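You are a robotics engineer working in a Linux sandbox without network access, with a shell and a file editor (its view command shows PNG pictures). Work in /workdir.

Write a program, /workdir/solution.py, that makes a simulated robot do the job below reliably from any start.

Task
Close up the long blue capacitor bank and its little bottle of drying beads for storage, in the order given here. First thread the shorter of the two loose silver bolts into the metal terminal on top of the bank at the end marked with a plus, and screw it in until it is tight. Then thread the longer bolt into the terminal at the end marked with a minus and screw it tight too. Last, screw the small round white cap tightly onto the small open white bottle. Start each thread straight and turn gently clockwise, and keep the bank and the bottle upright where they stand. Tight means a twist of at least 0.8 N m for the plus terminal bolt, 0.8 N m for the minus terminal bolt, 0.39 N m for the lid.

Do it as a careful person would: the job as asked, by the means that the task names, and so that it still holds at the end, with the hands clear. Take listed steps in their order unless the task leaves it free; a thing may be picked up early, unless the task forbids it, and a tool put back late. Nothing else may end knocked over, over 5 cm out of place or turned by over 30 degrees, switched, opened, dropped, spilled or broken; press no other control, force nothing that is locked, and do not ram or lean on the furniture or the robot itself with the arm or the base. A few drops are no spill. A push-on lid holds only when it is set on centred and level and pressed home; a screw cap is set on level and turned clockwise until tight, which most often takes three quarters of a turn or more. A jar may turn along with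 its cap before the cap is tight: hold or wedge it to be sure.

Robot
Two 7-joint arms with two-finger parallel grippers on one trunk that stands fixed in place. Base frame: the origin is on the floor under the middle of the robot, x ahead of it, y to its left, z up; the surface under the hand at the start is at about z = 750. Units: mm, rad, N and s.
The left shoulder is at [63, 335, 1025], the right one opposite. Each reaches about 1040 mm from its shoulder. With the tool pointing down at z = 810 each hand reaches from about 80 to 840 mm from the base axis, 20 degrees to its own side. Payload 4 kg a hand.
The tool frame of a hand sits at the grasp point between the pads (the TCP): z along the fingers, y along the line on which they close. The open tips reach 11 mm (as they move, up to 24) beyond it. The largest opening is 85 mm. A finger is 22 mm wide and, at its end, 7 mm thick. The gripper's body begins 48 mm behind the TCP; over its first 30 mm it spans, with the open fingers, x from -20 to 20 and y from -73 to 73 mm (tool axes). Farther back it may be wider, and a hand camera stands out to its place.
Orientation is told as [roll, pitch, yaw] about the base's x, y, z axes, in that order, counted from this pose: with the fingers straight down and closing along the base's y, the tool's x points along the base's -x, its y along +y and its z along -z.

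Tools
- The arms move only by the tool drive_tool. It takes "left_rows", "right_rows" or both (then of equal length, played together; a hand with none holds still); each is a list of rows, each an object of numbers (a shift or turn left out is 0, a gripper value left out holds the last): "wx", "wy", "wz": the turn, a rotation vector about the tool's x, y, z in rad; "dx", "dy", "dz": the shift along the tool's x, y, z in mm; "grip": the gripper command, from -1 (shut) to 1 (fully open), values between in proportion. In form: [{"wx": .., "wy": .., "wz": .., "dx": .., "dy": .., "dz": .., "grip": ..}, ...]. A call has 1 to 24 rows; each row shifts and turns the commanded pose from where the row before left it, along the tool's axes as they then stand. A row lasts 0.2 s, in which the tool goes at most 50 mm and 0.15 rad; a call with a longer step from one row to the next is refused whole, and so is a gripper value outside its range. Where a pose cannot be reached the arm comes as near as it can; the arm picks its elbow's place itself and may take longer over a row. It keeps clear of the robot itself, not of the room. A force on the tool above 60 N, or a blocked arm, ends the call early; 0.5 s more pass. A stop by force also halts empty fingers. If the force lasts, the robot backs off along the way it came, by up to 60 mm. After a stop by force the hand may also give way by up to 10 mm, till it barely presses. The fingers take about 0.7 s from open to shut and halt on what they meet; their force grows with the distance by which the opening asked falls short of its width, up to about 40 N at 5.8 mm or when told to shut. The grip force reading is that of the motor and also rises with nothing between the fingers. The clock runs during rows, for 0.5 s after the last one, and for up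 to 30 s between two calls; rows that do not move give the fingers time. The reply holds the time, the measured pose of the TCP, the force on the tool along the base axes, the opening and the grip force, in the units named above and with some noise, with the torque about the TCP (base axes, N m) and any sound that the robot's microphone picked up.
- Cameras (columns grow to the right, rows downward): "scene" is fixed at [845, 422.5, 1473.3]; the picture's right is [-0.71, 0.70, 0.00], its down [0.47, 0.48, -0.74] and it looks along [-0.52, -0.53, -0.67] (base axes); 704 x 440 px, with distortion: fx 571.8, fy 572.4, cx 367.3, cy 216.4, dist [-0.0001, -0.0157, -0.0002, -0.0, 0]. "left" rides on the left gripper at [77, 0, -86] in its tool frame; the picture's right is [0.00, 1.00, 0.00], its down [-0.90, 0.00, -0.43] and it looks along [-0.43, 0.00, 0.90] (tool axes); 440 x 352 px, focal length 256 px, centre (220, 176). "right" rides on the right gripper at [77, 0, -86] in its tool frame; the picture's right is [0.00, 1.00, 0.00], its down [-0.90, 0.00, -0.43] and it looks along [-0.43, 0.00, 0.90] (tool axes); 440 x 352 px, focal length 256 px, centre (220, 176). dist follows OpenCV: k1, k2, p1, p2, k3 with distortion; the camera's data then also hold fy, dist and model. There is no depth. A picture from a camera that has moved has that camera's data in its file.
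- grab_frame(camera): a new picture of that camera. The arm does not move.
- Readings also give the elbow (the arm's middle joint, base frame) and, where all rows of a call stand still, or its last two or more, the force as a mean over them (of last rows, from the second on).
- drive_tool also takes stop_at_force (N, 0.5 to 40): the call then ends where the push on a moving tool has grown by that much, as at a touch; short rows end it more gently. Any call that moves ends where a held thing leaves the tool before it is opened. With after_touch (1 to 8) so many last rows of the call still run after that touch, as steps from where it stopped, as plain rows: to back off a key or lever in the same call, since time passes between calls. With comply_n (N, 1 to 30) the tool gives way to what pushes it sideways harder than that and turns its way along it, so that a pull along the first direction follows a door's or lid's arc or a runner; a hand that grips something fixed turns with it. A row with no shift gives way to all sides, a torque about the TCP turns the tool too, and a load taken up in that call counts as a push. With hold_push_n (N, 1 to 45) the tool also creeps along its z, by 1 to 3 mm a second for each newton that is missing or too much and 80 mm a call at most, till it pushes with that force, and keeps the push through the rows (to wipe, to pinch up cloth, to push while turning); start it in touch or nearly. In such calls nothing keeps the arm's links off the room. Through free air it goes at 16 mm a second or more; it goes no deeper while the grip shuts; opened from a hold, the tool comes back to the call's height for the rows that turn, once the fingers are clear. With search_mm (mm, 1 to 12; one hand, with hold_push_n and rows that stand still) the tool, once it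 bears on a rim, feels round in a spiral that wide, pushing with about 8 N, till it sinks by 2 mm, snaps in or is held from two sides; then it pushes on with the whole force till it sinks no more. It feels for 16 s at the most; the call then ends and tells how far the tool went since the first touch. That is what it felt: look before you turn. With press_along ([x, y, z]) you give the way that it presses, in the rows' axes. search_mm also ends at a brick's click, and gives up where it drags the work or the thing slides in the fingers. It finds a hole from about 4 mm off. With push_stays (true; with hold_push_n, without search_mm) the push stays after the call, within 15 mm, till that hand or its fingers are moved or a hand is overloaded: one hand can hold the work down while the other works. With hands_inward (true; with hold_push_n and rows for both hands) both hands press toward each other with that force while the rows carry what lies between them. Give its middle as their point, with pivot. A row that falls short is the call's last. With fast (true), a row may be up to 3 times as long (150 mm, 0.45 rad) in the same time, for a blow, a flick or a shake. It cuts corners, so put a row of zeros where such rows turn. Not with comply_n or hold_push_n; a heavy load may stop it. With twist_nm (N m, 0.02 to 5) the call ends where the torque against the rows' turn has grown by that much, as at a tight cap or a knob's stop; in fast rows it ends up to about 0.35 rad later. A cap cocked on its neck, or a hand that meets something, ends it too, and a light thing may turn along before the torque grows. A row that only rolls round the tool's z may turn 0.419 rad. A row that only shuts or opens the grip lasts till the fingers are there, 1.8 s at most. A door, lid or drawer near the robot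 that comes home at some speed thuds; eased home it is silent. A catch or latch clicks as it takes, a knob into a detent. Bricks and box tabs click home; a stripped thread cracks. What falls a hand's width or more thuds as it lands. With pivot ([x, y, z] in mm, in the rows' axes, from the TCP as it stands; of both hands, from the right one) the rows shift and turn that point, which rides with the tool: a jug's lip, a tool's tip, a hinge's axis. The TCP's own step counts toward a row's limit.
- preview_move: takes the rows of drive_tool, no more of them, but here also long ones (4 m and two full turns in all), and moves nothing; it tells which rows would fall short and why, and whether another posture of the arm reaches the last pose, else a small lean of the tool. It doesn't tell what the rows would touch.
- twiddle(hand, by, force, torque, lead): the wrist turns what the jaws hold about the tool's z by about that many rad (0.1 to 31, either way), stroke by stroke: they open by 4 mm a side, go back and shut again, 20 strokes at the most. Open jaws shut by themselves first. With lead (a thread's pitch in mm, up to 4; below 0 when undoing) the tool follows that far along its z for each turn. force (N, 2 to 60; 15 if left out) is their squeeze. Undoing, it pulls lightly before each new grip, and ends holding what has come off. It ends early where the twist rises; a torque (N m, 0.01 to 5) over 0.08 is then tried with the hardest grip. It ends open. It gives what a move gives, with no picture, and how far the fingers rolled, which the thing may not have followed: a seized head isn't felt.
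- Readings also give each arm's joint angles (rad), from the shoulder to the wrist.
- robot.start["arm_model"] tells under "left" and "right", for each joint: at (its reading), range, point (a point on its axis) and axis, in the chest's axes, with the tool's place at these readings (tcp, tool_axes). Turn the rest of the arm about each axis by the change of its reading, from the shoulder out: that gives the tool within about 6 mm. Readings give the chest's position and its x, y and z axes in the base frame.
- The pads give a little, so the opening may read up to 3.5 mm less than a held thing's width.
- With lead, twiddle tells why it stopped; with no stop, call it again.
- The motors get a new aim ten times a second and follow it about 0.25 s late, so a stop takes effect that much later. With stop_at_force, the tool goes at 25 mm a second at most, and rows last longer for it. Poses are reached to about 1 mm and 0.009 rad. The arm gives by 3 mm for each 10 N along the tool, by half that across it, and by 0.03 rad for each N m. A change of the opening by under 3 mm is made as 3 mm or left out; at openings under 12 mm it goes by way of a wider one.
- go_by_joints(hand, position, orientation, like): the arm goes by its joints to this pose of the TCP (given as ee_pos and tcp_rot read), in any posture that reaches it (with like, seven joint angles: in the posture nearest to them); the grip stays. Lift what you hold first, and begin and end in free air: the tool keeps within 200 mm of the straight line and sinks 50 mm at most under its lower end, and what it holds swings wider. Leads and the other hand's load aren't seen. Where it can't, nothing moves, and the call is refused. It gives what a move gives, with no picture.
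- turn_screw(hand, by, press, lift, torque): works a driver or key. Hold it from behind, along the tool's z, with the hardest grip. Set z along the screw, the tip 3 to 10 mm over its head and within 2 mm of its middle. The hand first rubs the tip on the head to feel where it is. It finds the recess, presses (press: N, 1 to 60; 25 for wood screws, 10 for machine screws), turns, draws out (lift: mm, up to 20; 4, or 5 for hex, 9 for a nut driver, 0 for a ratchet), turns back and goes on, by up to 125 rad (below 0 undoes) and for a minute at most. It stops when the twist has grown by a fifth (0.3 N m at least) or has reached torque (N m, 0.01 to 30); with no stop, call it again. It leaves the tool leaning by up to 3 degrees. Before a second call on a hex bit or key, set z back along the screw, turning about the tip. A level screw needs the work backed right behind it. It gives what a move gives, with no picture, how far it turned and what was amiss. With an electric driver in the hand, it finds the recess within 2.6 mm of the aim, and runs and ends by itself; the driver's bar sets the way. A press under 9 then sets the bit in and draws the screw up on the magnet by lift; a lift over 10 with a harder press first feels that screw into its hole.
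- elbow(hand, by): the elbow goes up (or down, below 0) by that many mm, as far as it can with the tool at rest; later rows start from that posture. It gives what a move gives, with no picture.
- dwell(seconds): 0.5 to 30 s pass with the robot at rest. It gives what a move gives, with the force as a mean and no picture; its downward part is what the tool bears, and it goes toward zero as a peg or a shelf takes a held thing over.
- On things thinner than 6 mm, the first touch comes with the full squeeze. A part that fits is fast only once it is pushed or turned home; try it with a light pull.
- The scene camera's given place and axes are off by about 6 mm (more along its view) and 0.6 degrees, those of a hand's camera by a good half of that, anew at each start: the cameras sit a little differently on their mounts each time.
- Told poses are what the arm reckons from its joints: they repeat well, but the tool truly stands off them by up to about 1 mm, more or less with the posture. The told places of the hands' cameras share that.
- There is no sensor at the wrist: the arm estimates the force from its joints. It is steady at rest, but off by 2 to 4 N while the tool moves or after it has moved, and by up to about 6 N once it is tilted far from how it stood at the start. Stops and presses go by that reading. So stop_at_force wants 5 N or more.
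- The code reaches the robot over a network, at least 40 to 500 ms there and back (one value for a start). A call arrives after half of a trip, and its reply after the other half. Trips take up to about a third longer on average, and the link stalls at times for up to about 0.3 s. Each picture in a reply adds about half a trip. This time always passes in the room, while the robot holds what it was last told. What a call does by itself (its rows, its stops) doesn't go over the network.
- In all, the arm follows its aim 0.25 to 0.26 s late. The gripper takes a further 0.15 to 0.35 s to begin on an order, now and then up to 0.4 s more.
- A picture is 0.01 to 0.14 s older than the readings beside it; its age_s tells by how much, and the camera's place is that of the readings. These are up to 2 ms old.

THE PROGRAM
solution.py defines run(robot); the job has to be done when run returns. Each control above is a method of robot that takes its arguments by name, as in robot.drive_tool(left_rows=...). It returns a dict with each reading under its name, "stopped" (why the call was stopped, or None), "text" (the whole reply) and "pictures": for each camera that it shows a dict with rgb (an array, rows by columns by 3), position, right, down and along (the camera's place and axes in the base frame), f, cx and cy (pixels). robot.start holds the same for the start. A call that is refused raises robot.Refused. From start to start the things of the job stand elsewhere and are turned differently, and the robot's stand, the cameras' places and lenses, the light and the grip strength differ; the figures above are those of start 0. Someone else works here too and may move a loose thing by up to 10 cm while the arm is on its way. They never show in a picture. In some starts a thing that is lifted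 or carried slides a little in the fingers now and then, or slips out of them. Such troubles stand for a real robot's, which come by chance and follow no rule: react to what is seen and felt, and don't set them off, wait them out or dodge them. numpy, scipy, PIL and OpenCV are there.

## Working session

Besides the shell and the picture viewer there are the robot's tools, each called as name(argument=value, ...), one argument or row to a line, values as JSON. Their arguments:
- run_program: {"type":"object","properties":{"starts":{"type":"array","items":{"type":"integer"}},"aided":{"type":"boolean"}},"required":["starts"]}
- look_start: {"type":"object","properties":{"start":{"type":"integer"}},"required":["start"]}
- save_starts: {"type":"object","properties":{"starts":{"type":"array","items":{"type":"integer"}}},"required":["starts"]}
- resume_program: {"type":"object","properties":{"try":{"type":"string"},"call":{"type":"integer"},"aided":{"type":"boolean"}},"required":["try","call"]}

Start 0 reads:
t: 0.0
left_ee_pos: [343.2, 154.0, 1173.0]
left_tcp_rot: [0.0, 0.0, 0.0]
left_contact_force: [0.0, 0.0, 0.0]
left_wrist_torque: [0.0, 0.0, 0.0]
left_opening: 85.2
left_grasp_force: 0.1
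left_joint angles: [0.55, 0.051, -0.002, 1.4, 0.0, 1.691, 2.59]
left_elbow: [80.9, 323.0, 1445.2]
right_ee_pos: [426.8, -171.4, 1082.7]
right_tcp_rot: [0.0, 0.0, -0.002]
right_contact_force: [0.0, 0.0, 0.0]
right_wrist_torque: [0.0, 0.0, 0.0]
right_opening: 85.2
right_grasp_force: 0.0
right_joint angles: [-0.199, 0.309, -0.833, 1.478, 0.227, 1.454, 2.505]
right_elbow: [179.0, -362.1, 1426.9]
chest position: [-0.1, -0.1, 1024.9]
chest axes: [[1.0, 0.0, 0.0], [0.0, 1.0, 0.0], [0.0, 0.0, 1.0]]
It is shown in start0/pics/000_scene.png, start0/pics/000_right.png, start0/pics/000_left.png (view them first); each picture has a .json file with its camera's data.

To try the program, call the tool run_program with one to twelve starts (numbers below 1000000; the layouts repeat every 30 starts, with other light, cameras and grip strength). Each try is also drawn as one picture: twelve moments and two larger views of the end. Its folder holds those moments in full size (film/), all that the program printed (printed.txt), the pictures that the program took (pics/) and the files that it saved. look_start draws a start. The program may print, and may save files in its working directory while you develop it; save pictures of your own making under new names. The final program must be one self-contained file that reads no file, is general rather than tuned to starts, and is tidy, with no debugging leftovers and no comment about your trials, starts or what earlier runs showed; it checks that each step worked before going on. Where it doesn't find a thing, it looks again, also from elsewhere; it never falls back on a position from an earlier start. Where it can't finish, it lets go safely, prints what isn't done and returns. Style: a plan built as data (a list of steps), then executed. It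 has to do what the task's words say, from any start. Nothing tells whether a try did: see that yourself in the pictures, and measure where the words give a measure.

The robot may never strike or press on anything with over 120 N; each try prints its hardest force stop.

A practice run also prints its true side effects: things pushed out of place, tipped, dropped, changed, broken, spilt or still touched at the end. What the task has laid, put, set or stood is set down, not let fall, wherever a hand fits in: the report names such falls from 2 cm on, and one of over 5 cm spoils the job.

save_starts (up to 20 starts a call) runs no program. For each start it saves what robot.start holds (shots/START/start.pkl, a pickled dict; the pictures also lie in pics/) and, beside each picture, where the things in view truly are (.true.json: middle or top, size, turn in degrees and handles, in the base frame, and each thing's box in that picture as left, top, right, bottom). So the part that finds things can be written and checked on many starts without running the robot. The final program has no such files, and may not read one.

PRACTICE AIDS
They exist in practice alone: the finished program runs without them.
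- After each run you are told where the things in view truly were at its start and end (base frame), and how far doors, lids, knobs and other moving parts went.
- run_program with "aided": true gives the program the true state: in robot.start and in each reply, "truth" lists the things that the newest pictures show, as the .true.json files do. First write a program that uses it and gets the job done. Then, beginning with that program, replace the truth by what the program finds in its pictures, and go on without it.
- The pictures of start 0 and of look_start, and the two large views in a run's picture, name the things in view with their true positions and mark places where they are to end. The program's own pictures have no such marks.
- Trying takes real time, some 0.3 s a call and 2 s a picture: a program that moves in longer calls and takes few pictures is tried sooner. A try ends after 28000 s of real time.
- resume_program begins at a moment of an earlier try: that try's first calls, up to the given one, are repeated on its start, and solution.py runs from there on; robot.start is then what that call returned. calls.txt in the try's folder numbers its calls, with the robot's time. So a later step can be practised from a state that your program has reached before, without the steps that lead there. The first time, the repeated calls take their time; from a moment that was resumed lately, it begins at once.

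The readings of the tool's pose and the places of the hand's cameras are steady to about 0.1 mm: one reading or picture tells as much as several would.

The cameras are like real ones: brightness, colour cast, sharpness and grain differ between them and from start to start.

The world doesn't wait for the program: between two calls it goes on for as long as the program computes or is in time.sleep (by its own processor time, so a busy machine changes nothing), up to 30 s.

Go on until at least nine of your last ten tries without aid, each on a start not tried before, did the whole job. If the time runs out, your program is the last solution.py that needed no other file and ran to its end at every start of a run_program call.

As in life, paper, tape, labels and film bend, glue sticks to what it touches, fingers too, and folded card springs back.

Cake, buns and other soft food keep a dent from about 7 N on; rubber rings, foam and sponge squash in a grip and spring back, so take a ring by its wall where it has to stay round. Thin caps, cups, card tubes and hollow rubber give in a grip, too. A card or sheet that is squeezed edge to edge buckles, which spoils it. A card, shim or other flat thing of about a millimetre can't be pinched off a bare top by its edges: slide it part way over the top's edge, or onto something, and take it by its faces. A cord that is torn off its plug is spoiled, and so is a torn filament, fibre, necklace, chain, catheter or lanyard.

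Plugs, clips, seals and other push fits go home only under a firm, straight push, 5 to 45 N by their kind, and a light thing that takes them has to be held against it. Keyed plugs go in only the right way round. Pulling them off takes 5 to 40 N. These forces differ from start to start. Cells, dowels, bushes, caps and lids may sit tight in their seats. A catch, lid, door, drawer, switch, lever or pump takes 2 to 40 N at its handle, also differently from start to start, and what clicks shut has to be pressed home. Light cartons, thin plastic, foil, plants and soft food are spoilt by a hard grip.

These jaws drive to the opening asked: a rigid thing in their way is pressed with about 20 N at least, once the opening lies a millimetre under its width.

```bash
cd /workdir && ls -laR . | head -50 && cat start0/pics/*.json && nproc && python3 -c "import cv2, numpy, scipy; print(cv2.__version__, numpy.__version__, scipy.__version__)"; python3 --version
```

```text
.:
total 16
drwxr-xr-x  4 agent agent 4096 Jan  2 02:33 .
drwxr-xr-x 22 root  root  4096 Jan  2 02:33 ..
drwxr-xr-x  2 agent agent 4096 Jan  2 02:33 pics
drwxr-xr-x  3 agent agent 4096 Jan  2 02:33 start0

./pics:
total 8
drwxr-xr-x 2 agent agent 4096 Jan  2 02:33 .
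drwxr-xr-x 4 agent agent 4096 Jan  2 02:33 ..

./start0:
total 12
drwxr-xr-x 3 agent agent 4096 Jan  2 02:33 .
drwxr-xr-x 4 agent agent 4096 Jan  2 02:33 ..
drwxr-xr-x 2 agent agent 4096 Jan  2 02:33 pics

./start0/pics:
total 940
drwxr-xr-x 2 agent agent   4096 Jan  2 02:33 .
drwxr-xr-x 3 agent agent   4096 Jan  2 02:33 ..
-rw-r--r-- 1 agent agent    194 Jan  1  1970 000_left.json
-rw-r--r-- 1 agent agent 240109 Jan  1  1970 000_left.png
-rw-r--r-- 1 agent agent    192 Jan  1  1970 000_right.json
-rw-r--r-- 1 agent agent 232328 Jan  1  1970 000_right.png
-rw-r--r-- 1 agent agent    274 Jan  1  1970 000_scene.json
-rw-r--r-- 1 agent agent 464180 Jan  1  1970 000_scene.png
{"position": [265.6, 153.5, 1259.5], "right": [-0.0027, 1.0, -0.0006], "down": [0.9022, 0.0027, 0.4312], "along": [0.4312, 0.0006, -0.9022], "f": 256.3, "cx": 220.0, "cy": 176.0, "age_s": 0.096}{"position": [349.7, -170.4, 1168.7], "right": [0.0, 1.0, -0.0006], "down": [0.9023, 0.0003, 0.4311], "along": [0.4311, -0.0005, -0.9023], "f": 256.3, "cx": 220.0, "cy": 176.0, "age_s": 0.091}{"position": [845.0, 422.5, 1473.3], "right": [-0.7128, 0.7014, 0.0], "down": [0.4703, 0.4779, -0.7419], "along": [-0.5204, -0.5288, -0.6705], "f": 571.8, "cx": 367.3, "cy": 216.4, "fy": 572.4, "dist": [-0.0001, -0.0157, -0.0002, -0.0, 0], "model": "radial", "age_s": 0.114}2
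4.12.0 2.3.5 1.16.1
Python 3.13.15
```

View /workdir/start0/pics/000_scene.png

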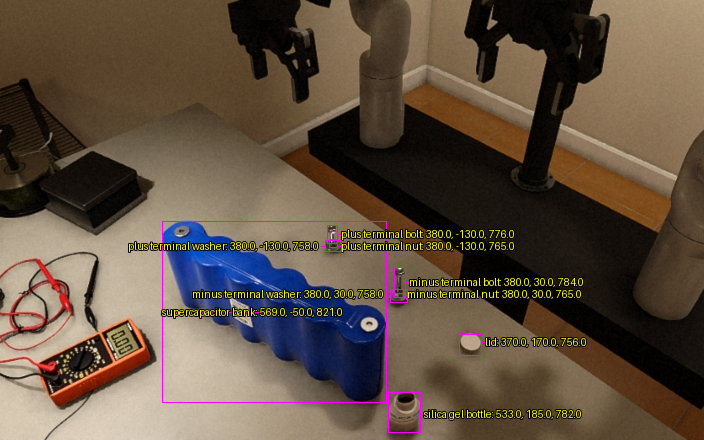

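View /workdir/start0/pics/000_right.png

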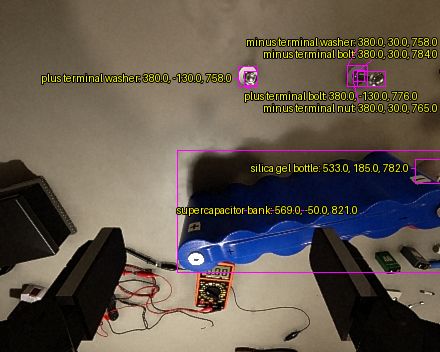

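View /workdir/start0/pics/000_left.png

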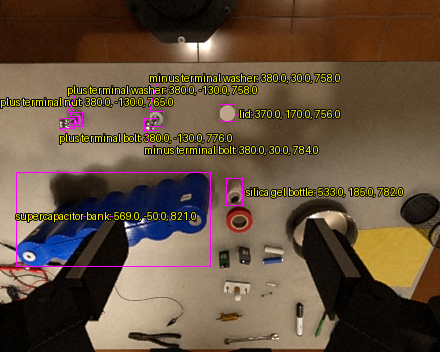

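save_starts(
  starts=[0,1,2,3,4,5,6,7,8,9,10,11,12,13,14,15,16,17,18,19],
)

```text
shots/0: start.pkl, pics/000_scene.true.json, pics/000_right.true.json, pics/000_left.true.json
shots/1: start.pkl, pics/000_scene.true.json, pics/000_right.true.json, pics/000_left.true.json
shots/2: start.pkl, pics/000_scene.true.json, pics/000_right.true.json, pics/000_left.true.json
shots/3: start.pkl, pics/000_scene.true.json, pics/000_right.true.json, pics/000_left.true.json
shots/4: start.pkl, pics/000_scene.true.json, pics/000_right.true.json, pics/000_left.true.json
shots/5: start.pkl, pics/000_scene.true.json, pics/000_right.true.json, pics/000_left.true.json
shots/6: start.pkl, pics/000_scene.true.json, pics/000_right.true.json, pics/000_left.true.json
shots/7: start.pkl, pics/000_scene.true.json, pics/000_right.true.json, pics/000_left.true.json
shots/8: start.pkl, pics/000_scene.true.json, pics/000_right.true.json, pics/000_left.true.json
shots/9: start.pkl, pics/000_scene.true.json, pics/000_right.true.json, pics/000_left.true.json
shots/10: start.pkl, pics/000_scene.true.json, pics/000_right.true.json, pics/000_left.true.json
shots/11: start.pkl, pics/000_scene.true.json, pics/000_right.true.json, pics/000_left.true.json
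shots/12: start.pkl, pics/000_scene.true.json, pics/000_right.true.json, pics/000_left.true.json
shots/13: start.pkl, pics/000_scene.true.json, pics/000_right.true.json, pics/000_left.true.json
shots/14: start.pkl, pics/000_scene.true.json, pics/000_right.true.json, pics/000_left.true.json
shots/15: start.pkl, pics/000_scene.true.json, pics/000_right.true.json, pics/000_left.true.json
shots/16: start.pkl, pics/000_scene.true.json, pics/000_right.true.json, pics/000_left.true.json
shots/17: start.pkl, pics/000_scene.true.json, pics/000_right.true.json, pics/000_left.true.json
shots/18: start.pkl, pics/000_scene.true.json, pics/000_right.true.json, pics/000_left.true.json
shots/19: start.pkl, pics/000_scene.true.json, pics/000_right.true.json, pics/000_left.true.json
```

```bash
cd /workdir && ls shots/0 shots/0/pics && cat shots/0/pics/000_scene.true.json && python3 -c "
import pickle
d=pickle.load(open('shots/0/start.pkl','rb'))
for k,v in d.items():
    if k=='pictures':
        for c,p in v.items(): print(c,{a:(b if a!='rgb' else b.shape) for a,b in p.items()})
    else: print(k,repr(v))
"
```

```text
shots/0:
pics
start.pkl

shots/0/pics:
000_left.json
000_left.png
000_left.true.json
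000_right.json
000_right.png
000_right.true.json
000_scene.json
000_scene.png
000_scene.true.json
{"time_s": 0.0, "things": [{"name": "supercapacitor bank", "centre": [569.0, -50.0, 821.0], "size": [374.0, 62.0, 143.0], "yaw": 104.0, "tilt": 0, "foot_top_z": [750.0, 893.0], "box": [162, 221, 386, 402]}, {"name": "silica gel bottle", "centre": [533.0, 185.0, 782.0], "size": [41.0, 28.0, 64.0], "yaw": 148.0, "tilt": 0, "foot_top_z": [750.0, 814.0], "box": [388, 392, 420, 432]}, {"name": "plus terminal bolt", "centre": [380.0, -130.0, 776.0], "size": [18.0, 18.0, 52.0], "yaw": 90.0, "tilt": 0, "foot_top_z": [750.0, 802.0], "box": [327, 225, 337, 243]}, {"name": "plus terminal nut", "centre": [380.0, -130.0, 765.0], "handles": [[380.0, -130.0, 765.0]], "moves": "turns", "axis": [0.0, 0.0, 1.0], "pivot": [380.0, -130.0, 758.0], "now": 90.0, "shut_open": [0.0, 7862.0], "box": [329, 239, 337, 247]}, {"name": "plus terminal washer", "centre": [380.0, -130.0, 758.0], "moves": "slides", "axis": [0.0, 0.0, 1.0], "now": -0.2, "shut_open": [0.0, 27.0], "box": [325, 240, 341, 251]}, {"name": "minus terminal bolt", "centre": [380.0, 30.0, 784.0], "size": [18.0, 18.0, 68.0], "yaw": 90.0, "tilt": 0, "foot_top_z": [750.0, 818.0], "box": [394, 267, 405, 293]}, {"name": "minus terminal nut", "centre": [380.0, 30.0, 765.0], "handles": [[380.0, 30.0, 765.0]], "moves": "turns", "axis": [0.0, 0.0, 1.0], "pivot": [380.0, 30.0, 758.0], "now": 90.0, "shut_open": [0.0, 12470.0], "box": [394, 289, 403, 297]}, {"name": "minus terminal washer", "centre": [380.0, 30.0, 758.0], "moves": "slides", "axis": [0.0, 0.0, 1.0], "now": -0.2, "shut_open": [0.0, 43.0], "box": [390, 289, 407, 302]}, {"name": "lid", "centre": [370.0, 170.0, 756.0], "size": [31.0, 31.0, 12.0], "yaw": 90.0, "tilt": 0, "foot_top_z": [750.0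, 762.0], "box": [459, 334, 481, 355]}]}stopped None
text 't: 0.0\nleft_ee_pos: [343.2, 154.0, 1173.0]\nleft_tcp_rot: [0.0, 0.0, 0.0]\nleft_contact_force: [0.0, 0.0, 0.0]\nleft_wrist_torque: [0.0, 0.0, 0.0]\nleft_opening: 85.2\nleft_grasp_force: 0.1\nleft_joint angles: [0.55, 0.051, -0.002, 1.4, 0.0, 1.691, 2.59]\nleft_elbow: [80.9, 323.0, 1445.2]\nright_ee_pos: [426.8, -171.4, 1082.7]\nright_tcp_rot: [0.0, 0.0, -0.002]\nright_contact_force: [0.0, 0.0, 0.0]\nright_wrist_torque: [0.0, 0.0, 0.0]\nright_opening: 85.2\nright_grasp_force: 0.0\nright_joint angles: [-0.199, 0.309, -0.833, 1.478, 0.227, 1.454, 2.505]\nright_elbow: [179.0, -362.1, 1426.9]\nchest position: [-0.1, -0.1, 1024.9]\nchest axes: [[1.0, 0.0, 0.0], [0.0, 1.0, 0.0], [0.0, 0.0, 1.0]]'
t 0.0
left_ee_pos [343.2, 154.0, 1173.0]
left_tcp_rot [0.0, 0.0, 0.0]
left_contact_force [0.0, 0.0, 0.0]
left_wrist_torque [0.0, 0.0, 0.0]
left_opening 85.2
left_grasp_force 0.1
left_joint angles [0.55, 0.051, -0.002, 1.4, 0.0, 1.691, 2.59]
left_elbow [80.9, 323.0, 1445.2]
right_ee_pos [426.8, -171.4, 1082.7]
right_tcp_rot [0.0, 0.0, -0.002]
right_contact_force [0.0, 0.0, 0.0]
right_wrist_torque [0.0, 0.0, 0.0]
right_opening 85.2
right_grasp_force 0.0
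right_joint angles [-0.199, 0.309, -0.833, 1.478, 0.227, 1.454, 2.505]
right_elbow [179.0, -362.1, 1426.9]
chest position [-0.1, -0.1, 1024.9]
chest axes [[1.0, 0.0, 0.0], [0.0, 1.0, 0.0], [0.0, 0.0, 1.0]]
scene {'position': array([ 845. ,  422.5, 1473.3]), 'right': array([-0.7128,  0.7014,  0.    ]), 'down': array([ 0.4703,  0.4779, -0.7419]), 'along': array([-0.5204, -0.5288, -0.6705]), 'f': 571.8, 'cx': 367.3, 'cy': 216.4, 'fy': 572.4, 'dist': array([-0.0001, -0.0157, -0.0002, -0.    ,  0.    ]), 'model': 'radial', 'age_s': 0.114, 'rgb': (440, 704, 3)}
right {'position': array([ 349.7, -170.4, 1168.7]), 'right': array([ 0.e+00,  1.e+00, -6.e-04]), 'down': array([9.023e-01, 3.000e-04, 4.311e-01]), 'along': array([ 4.311e-01, -5.000e-04, -9.023e-01]), 'f': 256.3, 'cx': 220.0, 'cy': 176.0, 'age_s': 0.091, 'rgb': (352, 440, 3)}
left {'position': array([ 265.6,  153.5, 1259.5]), 'right': array([-2.7e-03,  1.0e+00, -6.0e-04]), 'down': array([0.9022, 0.0027, 0.4312]), 'along': array([ 4.312e-01,  6.000e-04, -9.022e-01]), 'f': 256.3, 'cx': 220.0, 'cy': 176.0, 'age_s': 0.096, 'rgb': (352, 440, 3)}
arm_model {'left': {'at': [0.5496, 0.05079, -0.00244, 1.4001, 0.0, 1.69105, 2.58937], 'range': [[-3.05433, 3.05433], [-2.19911, 2.19911], [-3.05433, 3.05433], [0.03491, 2.53073], [-3.05433, 3.05433], [-2.04204, 2.04204], [-3.05433, 3.05433]], 'point': [[60.0, 330.0, -128.4], [62.8, 334.6, 0.0], [75.2, 334.4, 210.1], [81.0, 323.4, 420.2], [253.9, 209.5, 445.2], [343.3, 154.2, 457.8], [343.2, 154.0, 290.4]], 'axis': [[0.0, 0.0, -1.0], [0.5223, 0.8527, 0.0], [0.0433, -0.0265, 0.9987], [0.5244, 0.8515, -0.0001], [0.8454, -0.5206, 0.1196], [0.5244, 0.8515, -0.0002], [-0.0003, 0.0, -1.0]], 'slides': [False, False, False, False, False, False, False], 'tcp': [343.1, 154.0, 148.3], 'tool_axes':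 [[-1.0, -0.0001, 0.0003], [-0.0001, 1.0, 0.0], [-0.0003, 0.0, -1.0]]}, 'right': {'at': [-0.19967, 0.30823, -0.83182, 1.47882, 0.22777, 1.45473, 2.5042], 'range': [[-3.05433, 3.05433], [-2.19911, 2.19911], [-3.05433, 3.05433], [0.03491, 2.53073], [-3.05433, 3.05433], [-2.04204, 2.04204], [-3.05433, 3.05433]], 'point': [[60.0, -330.0, -128.4], [58.9, -335.3, 0.0], [120.2, -354.2, 200.5], [179.3, -361.7, 402.4], [342.4, -233.9, 379.6], [427.0, -171.3, 367.3], [426.9, -171.2, 199.9]], 'axis': [[0.0, 0.0, 1.0], [0.1984, 0.9801, 0.0], [-0.2974, 0.0602, -0.9529], [-0.5567, 0.7999, 0.2243], [-0.7997, -0.5891, 0.116], [-0.5931, 0.8051, 0.0001], [0.0002, 0.0, 1.0]], 'slides': [False, False, False, False, False, False, False], 'tcp': [426.8, -171.2, 57.8], 'tool_axes': [[-1.0, 0.0025, 0.0002], [0.0025, 1.0, 0.0], [-0.0002, 0.0, -1.0]]}}
```

save_starts(
  starts=[20,21,22,23,24,25,26,27,28,29],
)

```text
shots/20: start.pkl, pics/000_scene.true.json, pics/000_right.true.json, pics/000_left.true.json
shots/21: start.pkl, pics/000_scene.true.json, pics/000_right.true.json, pics/000_left.true.json
shots/22: start.pkl, pics/000_scene.true.json, pics/000_right.true.json, pics/000_left.true.json
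shots/23: start.pkl, pics/000_scene.true.json, pics/000_right.true.json, pics/000_left.true.json
shots/24: start.pkl, pics/000_scene.true.json, pics/000_right.true.json, pics/000_left.true.json
shots/25: start.pkl, pics/000_scene.true.json, pics/000_right.true.json, pics/000_left.true.json
shots/26: start.pkl, pics/000_scene.true.json, pics/000_right.true.json, pics/000_left.true.json
shots/27: start.pkl, pics/000_scene.true.json, pics/000_right.true.json, pics/000_left.true.json
shots/28: start.pkl, pics/000_scene.true.json, pics/000_right.true.json, pics/000_left.true.json
shots/29: start.pkl, pics/000_scene.true.json, pics/000_right.true.json, pics/000_left.true.json
```

```bash
cd /workdir && mkdir -p dev && cat > dev/common.py <<'E'
import pickle, json, glob, numpy as np, cv2
def load(s): return pickle.load(open(f'/workdir/shots/{s}/start.pkl','rb'))
def truth(s):
    T={}
    for c in ['scene','right','left']:
        for t in json.load(open(f'/workdir/shots/{s}/pics/000_{c}.true.json'))['things']:
            T.setdefault(t['name'],t)
    return T
E
cd dev && python3 -c "
from common import *
for s in range(30):
    T=truth(s); d=load(s)
    print(s, 'L',d['left_ee_pos'],d['left_tcp_rot'],'R',d['right_ee_pos'],d['right_tcp_rot'],d['chest position'], d['scene']['position'])
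    for n,t in T.items():
        if 'size' in t: print('    ',n,t['centre'],t['size'],t['yaw'],t['tilt'],t['foot_top_z'])
"

```

```text
Traceback (most recent call last):
  File "<string>", line 5, in <module>
    print(s, 'L',d['left_ee_pos'],d['left_tcp_rot'],'R',d['right_ee_pos'],d['right_tcp_rot'],d['chest position'], d['scene']['position'])
                                                                                                                  ~^^^^^^^^^
KeyError: 'scene'
```

```bash
cd /workdir/dev && python3 -c "
from common import *
for k in range(0,30,6):
    ims=[load(s)['scene']['rgb'] for s in range(k,k+6)]
    im=np.vstack([np.hstack(ims[i:i+2]) for i in (0,2,4)])
    cv2.imwrite(f'sc{k}.png',im[...,::-1])
"

```

```text
Traceback (most recent call last):
  File "<string>", line 4, in <module>
    ims=[load(s)['scene']['rgb'] for s in range(k,k+6)]
         ~~~~~~~^^^^^^^^^
KeyError: 'scene'
```

View /workdir/dev/sc0.png

```text
The path /workdir/dev/sc0.png does not exist. Please provide a valid path.
```

```bash
cd /workdir/dev && python3 -c "
from common import *
for s in range(30):
    T=truth(s); d=load(s)
    print(s, 'L',d['left_ee_pos'],'R',d['right_ee_pos'],d['chest position'], d['pictures']['scene']['position'])
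    for n,t in T.items():
        if 'size' in t: print('    ',n[:8],t['centre'],t['size'],t['yaw'],t['tilt'],t['foot_top_z'])
for k in range(0,30,6):
    ims=[load(s)['pictures']['scene']['rgb'] for s in range(k,k+6)]
    im=np.vstack([np.hstack(ims[i:i+2]) for i in (0,2,4)])
    cv2.imwrite(f'sc{k}.png',im[...,::-1])
"

```

```text
0 L [343.2, 154.0, 1173.0] R [426.8, -171.4, 1082.7] [-0.1, -0.1, 1024.9] [ 845.   422.5 1473.3]
     supercap [569.0, -50.0, 821.0] [374.0, 62.0, 143.0] 104.0 0 [750.0, 893.0]
     silica g [533.0, 185.0, 782.0] [41.0, 28.0, 64.0] 148.0 0 [750.0, 814.0]
     plus ter [380.0, -130.0, 776.0] [18.0, 18.0, 52.0] 90.0 0 [750.0, 802.0]
     minus te [380.0, 30.0, 784.0] [18.0, 18.0, 68.0] 90.0 0 [750.0, 818.0]
     lid [370.0, 170.0, 756.0] [31.0, 31.0, 12.0] 90.0 0 [750.0, 762.0]
1 L [430.2, 332.3, 1118.3] R [367.5, -81.8, 1166.7] [-0.1, 0.0, 1024.9] [ 514.5 -618.7 1383.3]
     supercap [457.0, -52.0, 821.0] [374.0, 62.0, 143.0] 93.0 0 [750.0, 893.0]
     silica g [455.0, 327.0, 782.0] [41.0, 28.0, 64.0] 66.0 0 [750.0, 814.0]
     plus ter [380.0, -130.0, 776.0] [18.0, 18.0, 52.0] 90.0 0 [750.0, 802.0]
     minus te [380.0, 30.0, 784.0] [18.0, 18.0, 68.0] 90.0 0 [750.0, 818.0]
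     lid [370.0, 170.0, 756.0] [31.0, 31.0, 12.0] 90.0 0 [750.0, 762.0]
     steel pa [650.0, 395.0, 771.0] [150.0, 146.0, 42.0] 90.0 0 [750.0, 792.0]
     insulati [620.0, 200.0, 759.0] [62.0, 62.0, 19.0] 90.0 0 [750.0, 769.0]
2 L [461.2, 286.5, 1082.4] R [440.5, -130.9, 1083.5] [-0.1, -0.2, 1024.6] [ 957.2  -85.6 1534.4]
     supercap [536.0, -39.0, 821.0] [374.0, 62.0, 143.0] -104.0 0 [750.0, 893.0]
     silica g [547.0, 227.0, 782.0] [41.0, 28.0, 64.0] -113.0 0 [750.0, 814.0]
     plus ter [430.0, -130.0, 776.0] [18.0, 18.0, 52.0] 90.0 0 [750.0, 802.0]
     minus te [430.0, 30.0, 784.0] [18.0, 18.0, 68.0] 90.0 0 [750.0, 818.0]
     lid [420.0, 170.0, 756.0] [31.0, 31.0, 12.0] 90.0 0 [750.0, 762.0]
     insulati [670.0, 200.0, 759.0] [62.0, 62.0, 19.0] 90.0 0 [750.0, 769.0]
     steel pa [700.0, 395.0, 771.0] [150.0, 146.0, 42.0] 90.0 0 [750.0, 792.0]
     nine-vol [768.0, 215.0, 774.0] [26.0, 17.0, 48.0] 75.0 0 [750.0, 798.0]
     round ba [765.0, 290.0, 757.0] [50.0, 14.0, 14.0] 78.0 0 [750.0, 764.0]
3 L [376.9, 263.6, 1161.5] R [444.4, -117.9, 1106.5] [-0.1, -0.1, 1024.9] [ 965.   -79.  1720.5]
     supercap [652.0, -119.0, 821.0] [374.0, 62.0, 143.0] 76.0 0 [750.0, 893.0]
     silica g [504.0, 385.0, 782.0] [41.0, 28.0, 64.0] 168.0 0 [750.0, 814.0]
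     plus ter [430.0, -180.0, 776.0] [18.0, 18.0, 52.0] 90.0 0 [750.0, 802.0]
     minus te [430.0, -20.0, 784.0] [18.0, 18.0, 68.0] 90.0 0 [750.0, 818.0]
     lid [420.0, 120.0, 756.0] [31.0, 31.0, 12.0] 90.0 0 [750.0, 762.0]
4 L [476.1, 262.5, 1085.1] R [357.7, -117.0, 1170.1] [0.0, 0.1, 1024.8] [ 987.2 -183.1 1550. ]
     supercap [546.0, -119.0, 821.0] [374.0, 62.0, 143.0] -111.0 0 [750.0, 893.0]
     silica g [299.0, 257.0, 782.0] [41.0, 28.0, 64.0] -110.0 0 [750.0, 814.0]
     lid [370.0, 120.0, 756.0] [31.0, 31.0, 12.0] 90.0 0 [750.0, 762.0]
     insulati [620.0, 150.0, 759.0] [62.0, 62.0, 19.0] 90.0 0 [750.0, 769.0]
     steel pa [650.0, 345.0, 771.0] [150.0, 146.0, 42.0] 90.0 0 [750.0, 792.0]
     minus te [380.0, -20.0, 784.0] [18.0, 18.0, 68.0] 90.0 0 [750.0, 818.0]
     plus ter [380.0, -180.0, 776.0] [18.0, 18.0, 52.0] 90.0 0 [750.0, 802.0]
     round ba [715.0, 241.0, 757.0] [50.0, 14.0, 14.0] 78.0 0 [750.0, 764.0]
     nine-vol [718.0, 165.0, 774.0] [26.0, 17.0, 48.0] 75.0 0 [750.0, 798.0]
     pen pot [595.0, 570.0, 799.0] [80.0, 80.0, 98.0] 90.0 0 [750.0, 848.0]
5 L [398.8, 228.1, 1128.0] R [360.8, -105.9, 1141.0] [-0.0, 0.0, 1024.7] [ 897.7 -766.4 1687.4]
     supercap [453.0, -117.0, 821.0] [374.0, 62.0, 143.0] -112.0 0 [750.0, 893.0]
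     silica g [259.0, 183.0, 782.0] [41.0, 28.0, 64.0] -91.0 0 [750.0, 814.0]
     minus te [330.0, -20.0, 784.0] [18.0, 18.0, 68.0] 90.0 0 [750.0, 818.0]
     plus ter [330.0, -180.0, 776.0] [18.0, 18.0, 52.0] 90.0 0 [750.0, 802.0]
     lid [320.0, 120.0, 756.0] [31.0, 31.0, 12.0] 90.0 0 [750.0, 762.0]
     insulati [570.0, 150.0, 759.0] [62.0, 62.0, 19.0] 90.0 0 [750.0, 769.0]
     steel pa [600.0, 345.0, 771.0] [150.0, 146.0, 42.0] 90.0 0 [750.0, 792.0]
6 L [468.2, 276.1, 1101.0] R [415.9, -195.6, 1164.6] [-0.1, -0.1, 1024.8] [ 943.  -182.5 1642.2]
     supercap [590.0, -131.0, 821.0] [374.0, 62.0, 143.0] -111.0 0 [750.0, 893.0]
     silica g [373.0, 249.0, 782.0] [41.0, 28.0, 64.0] 65.0 0 [750.0, 814.0]
     plus ter [380.0, -180.0, 776.0] [18.0, 18.0, 52.0] 90.0 0 [750.0, 802.0]
     lid [370.0, 120.0, 756.0] [31.0, 31.0, 12.0] 90.0 0 [750.0, 762.0]
     steel pa [650.0, 345.0, 771.0] [150.0, 146.0, 42.0] 90.0 0 [750.0, 792.0]
     insulati [620.0, 150.0, 759.0] [62.0, 62.0, 19.0] 90.0 0 [750.0, 769.0]
     minus te [380.0, -20.0, 784.0] [18.0, 18.0, 68.0] 90.0 0 [750.0, 818.0]
     round ba [715.0, 241.0, 757.0] [50.0, 14.0, 14.0] 78.0 0 [750.0, 764.0]
     nine-vol [718.0, 165.0, 774.0] [26.0, 17.0, 48.0] 75.0 0 [750.0, 798.0]
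     pen pot [595.0, 570.0, 799.0] [80.0, 80.0, 98.0] 90.0 0 [750.0, 848.0]
7 L [477.2, 261.2, 1078.0] R [423.1, -180.3, 1114.0] [-0.1, -0.2, 1024.7] [ 755.7 -479.  1564.2]
     supercap [513.0, -166.0, 821.0] [374.0, 62.0, 143.0] -176.0 0 [750.0, 893.0]
     silica g [303.0, 324.0, 782.0] [41.0, 28.0, 64.0] 157.0 0 [750.0, 814.0]
     plus ter [380.0, -230.0, 776.0] [18.0, 18.0, 52.0] 90.0 0 [750.0, 802.0]
     minus te [380.0, -70.0, 784.0] [18.0, 18.0, 68.0] 90.0 0 [750.0, 818.0]
     steel pa [650.0, 295.0, 771.0] [150.0, 146.0, 42.0] 90.0 0 [750.0, 792.0]
     insulati [620.0, 100.0, 759.0] [62.0, 62.0, 19.0] 90.0 0 [750.0, 769.0]
     lid [370.0, 70.0, 756.0] [31.0, 31.0, 12.0] 90.0 0 [750.0, 762.0]
     pen pot [595.0, 520.0, 799.0] [80.0, 80.0, 98.0] 90.0 0 [750.0, 848.0]
     round ba [715.0, 191.0, 757.0] [50.0, 14.0, 14.0] 78.0 0 [750.0, 764.0]
     nine-vol [718.0, 115.0, 774.0] [26.0, 17.0, 48.0] 75.0 0 [750.0, 798.0]
8 L [385.3, 251.2, 1113.3] R [366.8, -82.6, 1141.6] [0.1, -0.1, 1024.9] [1008.2  456.5 1530. ]
     supercap [613.0, -96.0, 821.0] [374.0, 62.0, 143.0] -76.0 0 [750.0, 893.0]
     silica g [513.0, 392.0, 782.0] [41.0, 28.0, 64.0] 4.0 0 [750.0, 814.0]
     minus te [430.0, -20.0, 784.0] [18.0, 18.0, 68.0] 90.0 0 [750.0, 818.0]
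     plus ter [430.0, -180.0, 776.0] [18.0, 18.0, 52.0] 90.0 0 [750.0, 802.0]
     lid [420.0, 120.0, 756.0] [31.0, 31.0, 12.0] 90.0 0 [750.0, 762.0]
9 L [354.4, 125.7, 1178.8] R [420.2, -188.5, 1077.2] [-0.1, 0.1, 1024.9] [ 401.1  610.2 1413. ]
     supercap [515.0, -127.0, 821.0] [374.0, 62.0, 143.0] 93.0 0 [750.0, 893.0]
     silica g [489.0, 160.0, 782.0] [41.0, 28.0, 64.0] -80.0 0 [750.0, 814.0]
     plus ter [330.0, -180.0, 776.0] [18.0, 18.0, 52.0] 90.0 0 [750.0, 802.0]
     minus te [330.0, -20.0, 784.0] [18.0, 18.0, 68.0] 90.0 0 [750.0, 818.0]
     lid [320.0, 120.0, 756.0] [31.0, 31.0, 12.0] 90.0 0 [750.0, 762.0]
     multimet [740.0, -235.0, 766.0] [73.0, 139.0, 32.0] 83.0 0 [750.0, 782.0]
10 L [387.1, 248.0, 1123.6] R [351.1, -135.7, 1159.0] [-0.1, -0.2, 1024.8] [ 979.2  210.9 1710.9]
     supercap [579.0, -163.0, 821.0] [374.0, 62.0, 143.0] 116.0 0 [750.0, 893.0]
     silica g [457.0, 418.0, 782.0] [41.0, 28.0, 64.0] 28.0 0 [750.0, 814.0]
     plus ter [430.0, -180.0, 776.0] [18.0, 18.0, 52.0] 90.0 0 [750.0, 802.0]
     lid [420.0, 120.0, 756.0] [31.0, 31.0, 12.0] 90.0 0 [750.0, 762.0]
     minus te [430.0, -20.0, 784.0] [18.0, 18.0, 68.0] 90.0 0 [750.0, 818.0]
11 L [433.6, 154.1, 1123.0] R [440.7, -131.3, 1101.2] [-0.1, -0.1, 1024.8] [1006.   820.6 1660.3]
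     supercap [606.0, -148.0, 821.0] [374.0, 62.0, 143.0] 126.0 0 [750.0, 893.0]
     silica g [433.0, 247.0, 782.0] [41.0, 28.0, 64.0] -162.0 0 [750.0, 814.0]
     plus ter [430.0, -180.0, 776.0] [18.0, 18.0, 52.0] 90.0 0 [750.0, 802.0]
     minus te [430.0, -20.0, 784.0] [18.0, 18.0, 68.0] 90.0 0 [750.0, 818.0]
     lid [420.0, 120.0, 756.0] [31.0, 31.0, 12.0] 90.0 0 [750.0, 762.0]
     insulati [670.0, 150.0, 759.0] [62.0, 62.0, 19.0] 90.0 0 [750.0, 769.0]
12 L [430.2, 331.9, 1151.6] R [454.8, -72.9, 1125.4] [0.1, -0.1, 1024.8] [1018.3  240.9 1573.6]
     supercap [528.0, -23.0, 821.0] [374.0, 62.0, 143.0] 122.0 0 [750.0, 893.0]
     silica g [464.0, 424.0, 782.0] [41.0, 28.0, 64.0] 163.0 0 [750.0, 814.0]
     plus ter [330.0, -130.0, 776.0] [18.0, 18.0, 52.0] 90.0 0 [750.0, 802.0]
     minus te [330.0, 30.0, 784.0] [18.0, 18.0, 68.0] 90.0 0 [750.0, 818.0]
     steel pa [600.0, 395.0, 771.0] [150.0, 146.0, 42.0] 90.0 0 [750.0, 792.0]
     insulati [570.0, 200.0, 759.0] [62.0, 62.0, 19.0] 90.0 0 [750.0, 769.0]
     lid [320.0, 170.0, 756.0] [31.0, 31.0, 12.0] 90.0 0 [750.0, 762.0]
13 L [538.6, 72.1, 1084.1] R [415.3, -351.7, 1129.5] [-0.1, 0.2, 1024.8] [ 856.2 -205.4 1649.5]
     supercap [501.0, -180.0, 821.0] [374.0, 62.0, 143.0] -1.0 0 [750.0, 893.0]
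     silica g [306.0, 13.0, 782.0] [41.0, 28.0, 64.0] -57.0 0 [750.0, 814.0]
     insulati [620.0, 50.0, 759.0] [62.0, 62.0, 19.0] 90.0 0 [750.0, 769.0]
     plus ter [380.0, -280.0, 776.0] [18.0, 18.0, 52.0] 90.0 0 [750.0, 802.0]
     nine-vol [718.0, 65.0, 774.0] [26.0, 17.0, 48.0] 75.0 0 [750.0, 798.0]
     lid [370.0, 20.0, 756.0] [31.0, 31.0, 12.0] 90.0 0 [750.0, 762.0]
     round ba [715.0, 140.0, 757.0] [50.0, 14.0, 14.0] 78.0 0 [750.0, 764.0]
     steel pa [650.0, 245.0, 771.0] [150.0, 146.0, 42.0] 90.0 0 [750.0, 792.0]
     minus te [380.0, -120.0, 784.0] [18.0, 18.0, 68.0] 90.0 0 [750.0, 818.0]
     test lam [850.0, 50.0, 771.0] [70.0, 40.0, 43.0] 82.0 0 [750.0, 793.0]
14 L [350.1, 138.8, 1168.4] R [359.7, -109.4, 1145.3] [-0.0, 0.0, 1024.9] [ 699.5 -422.3 1644.5]
     supercap [452.0, -165.0, 821.0] [374.0, 62.0, 143.0] -110.0 0 [750.0, 893.0]
     silica g [396.0, 302.0, 782.0] [41.0, 28.0, 64.0] 104.0 0 [750.0, 814.0]
     minus te [330.0, -70.0, 784.0] [18.0, 18.0, 68.0] 90.0 0 [750.0, 818.0]
     plus ter [330.0, -230.0, 776.0] [18.0, 18.0, 52.0] 90.0 0 [750.0, 802.0]
     lid [320.0, 70.0, 756.0] [31.0, 31.0, 12.0] 90.0 0 [750.0, 762.0]
15 L [365.7, 279.7, 1158.7] R [448.3, -101.5, 1104.4] [0.2, 0.0, 1024.8] [1161.4  -15.1 1458.9]
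     supercap [558.0, -123.0, 821.0] [374.0, 62.0, 143.0] -72.0 0 [750.0, 893.0]
     silica g [338.0, 441.0, 782.0] [41.0, 28.0, 64.0] -24.0 0 [750.0, 814.0]
     minus te [330.0, -20.0, 784.0] [18.0, 18.0, 68.0] 90.0 0 [750.0, 818.0]
     plus ter [330.0, -180.0, 776.0] [18.0, 18.0, 52.0] 90.0 0 [750.0, 802.0]
     lid [320.0, 120.0, 756.0] [31.0, 31.0, 12.0] 90.0 0 [750.0, 762.0]
     insulati [570.0, 150.0, 759.0] [62.0, 62.0, 19.0] 90.0 0 [750.0, 769.0]
16 L [370.2, 272.7, 1165.1] R [482.4, -548.0, 1051.8] [-0.0, -0.0, 1024.7] [ 807.2 -549.9 1727.7]
     supercap [589.0, -72.0, 821.0] [374.0, 62.0, 143.0] -87.0 0 [750.0, 893.0]
     silica g [461.0, 497.0, 782.0] [41.0, 28.0, 64.0] -72.0 0 [750.0, 814.0]
     black bo [626.0, -534.0, 813.0] [125.0, 121.0, 14.0] 105.0 0 [806.0, 820.0]
     black st [626.0, -534.0, 789.0] [120.0, 116.0, 58.0] 105.0 0 [760.0, 818.0]
     clear di [628.0, -540.0, 754.0] [142.0, 125.0, 9.0] 105.0 0 [750.0, 759.0]
     blank di [713.0, -671.0, 811.0] [120.0, 119.0, 1.0] -150.0 0 [810.0, 811.0]
     shrink-w [714.0, -671.0, 782.0] [120.0, 119.0, 49.0] 90.0 0 [757.0, 806.0]
     disc spi [714.0, -671.0, 804.0] [150.0, 150.0, 109.0] 90.0 0 [750.0, 859.0]
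     lid [370.0, 170.0, 756.0] [31.0, 31.0, 12.0] 90.0 0 [750.0, 762.0]
     red test [772.0, -403.0, 758.0] [112.0, 13.0, 13.0] 89.0 2 [750.0, 766.0]
17 L [423.4, 179.5, 1097.3] R [415.5, -196.9, 1154.4] [-0.1, 0.1, 1024.8] [ 906.4 -233.9 1665.4]
     supercap [613.0, -190.0, 821.0] [374.0, 62.0, 143.0] -75.0 0 [750.0, 893.0]
     silica g [381.0, 154.0, 782.0] [41.0, 28.0, 64.0] 47.0 0 [750.0, 814.0]
     lid [420.0, 70.0, 756.0] [31.0, 31.0, 12.0] 90.0 0 [750.0, 762.0]
     plus ter [430.0, -230.0, 776.0] [18.0, 18.0, 52.0] 90.0 0 [750.0, 802.0]
     minus te [430.0, -70.0, 784.0] [18.0, 18.0, 68.0] 90.0 0 [750.0, 818.0]
     insulati [670.0, 100.0, 759.0] [62.0, 62.0, 19.0] 90.0 0 [750.0, 769.0]
     steel pa [700.0, 295.0, 771.0] [150.0, 146.0, 42.0] 90.0 0 [750.0, 792.0]
18 L [425.9, 336.9, 1104.3] R [450.1, -93.7, 1105.2] [-0.0, 0.1, 1024.7] [1342.8   29.2 1770.7]
     supercap [614.0, -49.0, 821.0] [374.0, 62.0, 143.0] -106.0 0 [750.0, 893.0]
     silica g [371.0, 342.0, 782.0] [41.0, 28.0, 64.0] -150.0 0 [750.0, 814.0]
     plus ter [380.0, -130.0, 776.0] [18.0, 18.0, 52.0] 90.0 0 [750.0, 802.0]
     minus te [380.0, 30.0, 784.0] [18.0, 18.0, 68.0] 90.0 0 [750.0, 818.0]
     lid [370.0, 170.0, 756.0] [31.0, 31.0, 12.0] 90.0 0 [750.0, 762.0]
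     steel pa [650.0, 395.0, 771.0] [150.0, 146.0, 42.0] 90.0 0 [750.0, 792.0]
     insulati [620.0, 200.0, 759.0] [62.0, 62.0, 19.0] 90.0 0 [750.0, 769.0]
19 L [396.0, 233.1, 1098.9] R [461.9, -584.1, 1051.2] [0.1, -0.1, 1024.9] [ 943.7  123.8 1780.4]
     supercap [638.0, -70.0, 821.0] [374.0, 62.0, 143.0] -94.0 0 [750.0, 893.0]
     silica g [502.0, 380.0, 782.0] [41.0, 28.0, 64.0] -71.0 0 [750.0, 814.0]
     black bo [676.0, -534.0, 813.0] [125.0, 121.0, 14.0] 105.0 0 [806.0, 820.0]
     lid [420.0, 170.0, 756.0] [31.0, 31.0, 12.0] 90.0 0 [750.0, 762.0]
     black st [676.0, -534.0, 789.0] [120.0, 116.0, 58.0] 105.0 0 [760.0, 818.0]
     minus te [430.0, 30.0, 784.0] [18.0, 18.0, 68.0] 90.0 0 [750.0, 818.0]
     clear di [678.0, -540.0, 754.0] [142.0, 125.0, 9.0] 105.0 0 [750.0, 759.0]
     blank di [763.0, -671.0, 811.0] [120.0, 119.0, 1.0] -150.0 0 [810.0, 811.0]
     shrink-w [764.0, -671.0, 782.0] [120.0, 119.0, 49.0] 90.0 0 [757.0, 806.0]
20 L [415.6, 196.3, 1115.4] R [423.2, -180.0, 1132.4] [0.2, 0.1, 1024.8] [1026.2  411.2 1409.2]
     supercap [574.0, -140.0, 821.0] [374.0, 62.0, 143.0] -98.0 0 [750.0, 893.0]
     silica g [377.0, 322.0, 782.0] [41.0, 28.0, 64.0] -8.0 0 [750.0, 814.0]
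     plus ter [430.0, -180.0, 776.0] [18.0, 18.0, 52.0] 90.0 0 [750.0, 802.0]
     lid [420.0, 120.0, 756.0] [31.0, 31.0, 12.0] 90.0 0 [750.0, 762.0]
     minus te [430.0, -20.0, 784.0] [18.0, 18.0, 68.0] 90.0 0 [750.0, 818.0]
     insulati [670.0, 150.0, 759.0] [62.0, 62.0, 19.0] 90.0 0 [750.0, 769.0]
21 L [406.6, 213.9, 1105.6] R [433.0, -154.1, 1105.5] [-0.0, -0.1, 1024.5] [ 858.1  486.9 1516.3]
     supercap [555.0, -84.0, 821.0] [374.0, 62.0, 143.0] 112.0 0 [750.0, 893.0]
     silica g [379.0, 286.0, 782.0] [41.0, 28.0, 64.0] -143.0 0 [750.0, 814.0]
     plus ter [380.0, -130.0, 776.0] [18.0, 18.0, 52.0] 90.0 0 [750.0, 802.0]
     lid [370.0, 170.0, 756.0] [31.0, 31.0, 12.0] 90.0 0 [750.0, 762.0]
     minus te [380.0, 30.0, 784.0] [18.0, 18.0, 68.0] 90.0 0 [750.0, 818.0]
     insulati [620.0, 200.0, 759.0] [62.0, 62.0, 19.0] 90.0 0 [750.0, 769.0]
22 L [427.2, 170.3, 1103.7] R [362.9, -97.7, 1147.9] [-0.1, -0.3, 1024.8] [ 711.1 -256.3 1613.9]
     supercap [402.0, -132.0, 821.0] [374.0, 62.0, 143.0] -95.0 0 [750.0, 893.0]
     silica g [399.0, 238.0, 782.0] [41.0, 28.0, 64.0] 130.0 0 [750.0, 814.0]
     lid [320.0, 120.0, 756.0] [31.0, 31.0, 12.0] 90.0 0 [750.0, 762.0]
     minus te [330.0, -20.0, 784.0] [18.0, 18.0, 68.0] 90.0 0 [750.0, 818.0]
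     insulati [570.0, 150.0, 759.0] [62.0, 62.0, 19.0] 90.0 0 [750.0, 769.0]
     plus ter [330.0, -180.0, 776.0] [18.0, 18.0, 52.0] 90.0 0 [750.0, 802.0]
     nine-vol [668.0, 165.0, 774.0] [26.0, 17.0, 48.0] 75.0 0 [750.0, 798.0]
     steel pa [600.0, 345.0, 771.0] [150.0, 146.0, 42.0] 90.0 0 [750.0, 792.0]
     round ba [665.0, 240.0, 757.0] [50.0, 14.0, 14.0] 78.0 0 [750.0, 764.0]
23 L [371.5, 271.1, 1174.4] R [441.9, -127.9, 1134.9] [0.0, 0.1, 1024.7] [ 841.9  577.1 1548.6]
     supercap [550.0, -137.0, 821.0] [374.0, 62.0, 143.0] 96.0 0 [750.0, 893.0]
     silica g [400.0, 419.0, 782.0] [41.0, 28.0, 64.0] -19.0 0 [750.0, 814.0]
     plus ter [380.0, -180.0, 776.0] [18.0, 18.0, 52.0] 90.0 0 [750.0, 802.0]
     minus te [380.0, -20.0, 784.0] [18.0, 18.0, 68.0] 90.0 0 [750.0, 818.0]
     lid [370.0, 120.0, 756.0] [31.0, 31.0, 12.0] 90.0 0 [750.0, 762.0]
24 L [402.5, 220.9, 1115.2] R [421.4, -183.7, 1146.6] [0.2, -0.1, 1024.9] [1032.1  322.  1606.7]
     supercap [632.0, -206.0, 821.0] [374.0, 62.0, 143.0] 71.0 0 [750.0, 893.0]
     silica g [495.0, 333.0, 782.0] [41.0, 28.0, 64.0] 98.0 0 [750.0, 814.0]
     plus ter [430.0, -230.0, 776.0] [18.0, 18.0, 52.0] 90.0 0 [750.0, 802.0]
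     minus te [430.0, -70.0, 784.0] [18.0, 18.0, 68.0] 90.0 0 [750.0, 818.0]
     lid [420.0, 70.0, 756.0] [31.0, 31.0, 12.0] 90.0 0 [750.0, 762.0]
25 L [452.3, 301.1, 1111.6] R [371.9, -57.6, 1133.7] [0.1, -0.3, 1025.0] [ 824.6  415.2 1606.4]
     supercap [477.0, -152.0, 821.0] [374.0, 62.0, 143.0] -91.0 0 [750.0, 893.0]
     silica g [309.0, 406.0, 782.0] [41.0, 28.0, 64.0] -63.0 0 [750.0, 814.0]
     minus te [330.0, -20.0, 784.0] [18.0, 18.0, 68.0] 90.0 0 [750.0, 818.0]
     plus ter [330.0, -180.0, 776.0] [18.0, 18.0, 52.0] 90.0 0 [750.0, 802.0]
     steel pa [600.0, 345.0, 771.0] [150.0, 146.0, 42.0] 90.0 0 [750.0, 792.0]
     insulati [570.0, 150.0, 759.0] [62.0, 62.0, 19.0] 90.0 0 [750.0, 769.0]
     round ba [665.0, 240.0, 757.0] [50.0, 14.0, 14.0] 78.0 0 [750.0, 764.0]
     lid [320.0, 120.0, 756.0] [31.0, 31.0, 12.0] 90.0 0 [750.0, 762.0]
     nine-vol [668.0, 165.0, 774.0] [26.0, 17.0, 48.0] 75.0 0 [750.0, 798.0]
     pen pot [545.0, 570.0, 799.0] [80.0, 80.0, 98.0] 90.0 0 [750.0, 848.0]
26 L [418.4, 346.8, 1122.0] R [364.2, -93.5, 1179.4] [-0.2, 0.0, 1024.9] [ 848.8  226.5 1655.2]
     supercap [512.0, -103.0, 821.0] [374.0, 62.0, 143.0] 101.0 0 [750.0, 893.0]
     silica g [348.0, 341.0, 782.0] [41.0, 28.0, 64.0] 140.0 0 [750.0, 814.0]
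     plus ter [330.0, -130.0, 776.0] [18.0, 18.0, 52.0] 90.0 0 [750.0, 802.0]
     steel pa [600.0, 395.0, 771.0] [150.0, 146.0, 42.0] 90.0 0 [750.0, 792.0]
     minus te [330.0, 30.0, 784.0] [18.0, 18.0, 68.0] 90.0 0 [750.0, 818.0]
     lid [320.0, 170.0, 756.0] [31.0, 31.0, 12.0] 90.0 0 [750.0, 762.0]
     insulati [570.0, 200.0, 759.0] [62.0, 62.0, 19.0] 90.0 0 [750.0, 769.0]
     round ba [665.0, 290.0, 757.0] [50.0, 14.0, 14.0] 78.0 0 [750.0, 764.0]
     pen pot [545.0, 620.0, 799.0] [80.0, 80.0, 98.0] 90.0 0 [750.0, 848.0]
     nine-vol [668.0, 215.0, 774.0] [26.0, 17.0, 48.0] 75.0 0 [750.0, 798.0]
27 L [368.8, 275.0, 1154.0] R [448.2, -101.7, 1107.3] [-0.1, 0.2, 1024.8] [1541.   530.3 1666.1]
     supercap [840.0, 129.0, 821.0] [374.0, 62.0, 143.0] -142.0 0 [750.0, 893.0]
     silica g [660.0, 375.0, 782.0] [41.0, 28.0, 64.0] -59.0 0 [750.0, 814.0]
28 L [386.3, 250.1, 1117.7] R [448.0, -103.0, 1084.6] [-0.0, -0.1, 1025.0] [1019.7  165.5 1586.4]
     supercap [581.0, -121.0, 821.0] [374.0, 62.0, 143.0] 106.0 0 [750.0, 893.0]
     silica g [348.0, 330.0, 782.0] [41.0, 28.0, 64.0] 153.0 0 [750.0, 814.0]
     minus te [380.0, -20.0, 784.0] [18.0, 18.0, 68.0] 90.0 0 [750.0, 818.0]
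     plus ter [380.0, -180.0, 776.0] [18.0, 18.0, 52.0] 90.0 0 [750.0, 802.0]
     lid [370.0, 120.0, 756.0] [31.0, 31.0, 12.0] 90.0 0 [750.0, 762.0]
     insulati [620.0, 150.0, 759.0] [62.0, 62.0, 19.0] 90.0 0 [750.0, 769.0]
29 L [428.1, 167.9, 1108.1] R [403.2, -221.3, 1171.3] [0.1, 0.0, 1024.8] [ -27.6  324.3 1611. ]
     supercap [503.0, -189.0, 821.0] [374.0, 62.0, 143.0] -77.0 0 [750.0, 893.0]
     silica g [306.0, 142.0, 782.0] [41.0, 28.0, 64.0] 15.0 0 [750.0, 814.0]
     lid [370.0, 70.0, 756.0] [31.0, 31.0, 12.0] 90.0 0 [750.0, 762.0]
     plus ter [380.0, -230.0, 776.0] [18.0, 18.0, 52.0] 90.0 0 [750.0, 802.0]
     minus te [380.0, -70.0, 784.0] [18.0, 18.0, 68.0] 90.0 0 [750.0, 818.0]
     insulati [620.0, 100.0, 759.0] [62.0, 62.0, 19.0] 90.0 0 [750.0, 769.0]
     steel pa [650.0, 295.0, 771.0] [150.0, 146.0, 42.0] 90.0 0 [750.0, 792.0]
     nine-vol [718.0, 115.0, 774.0] [26.0, 17.0, 48.0] 75.0 0 [750.0, 798.0]
```

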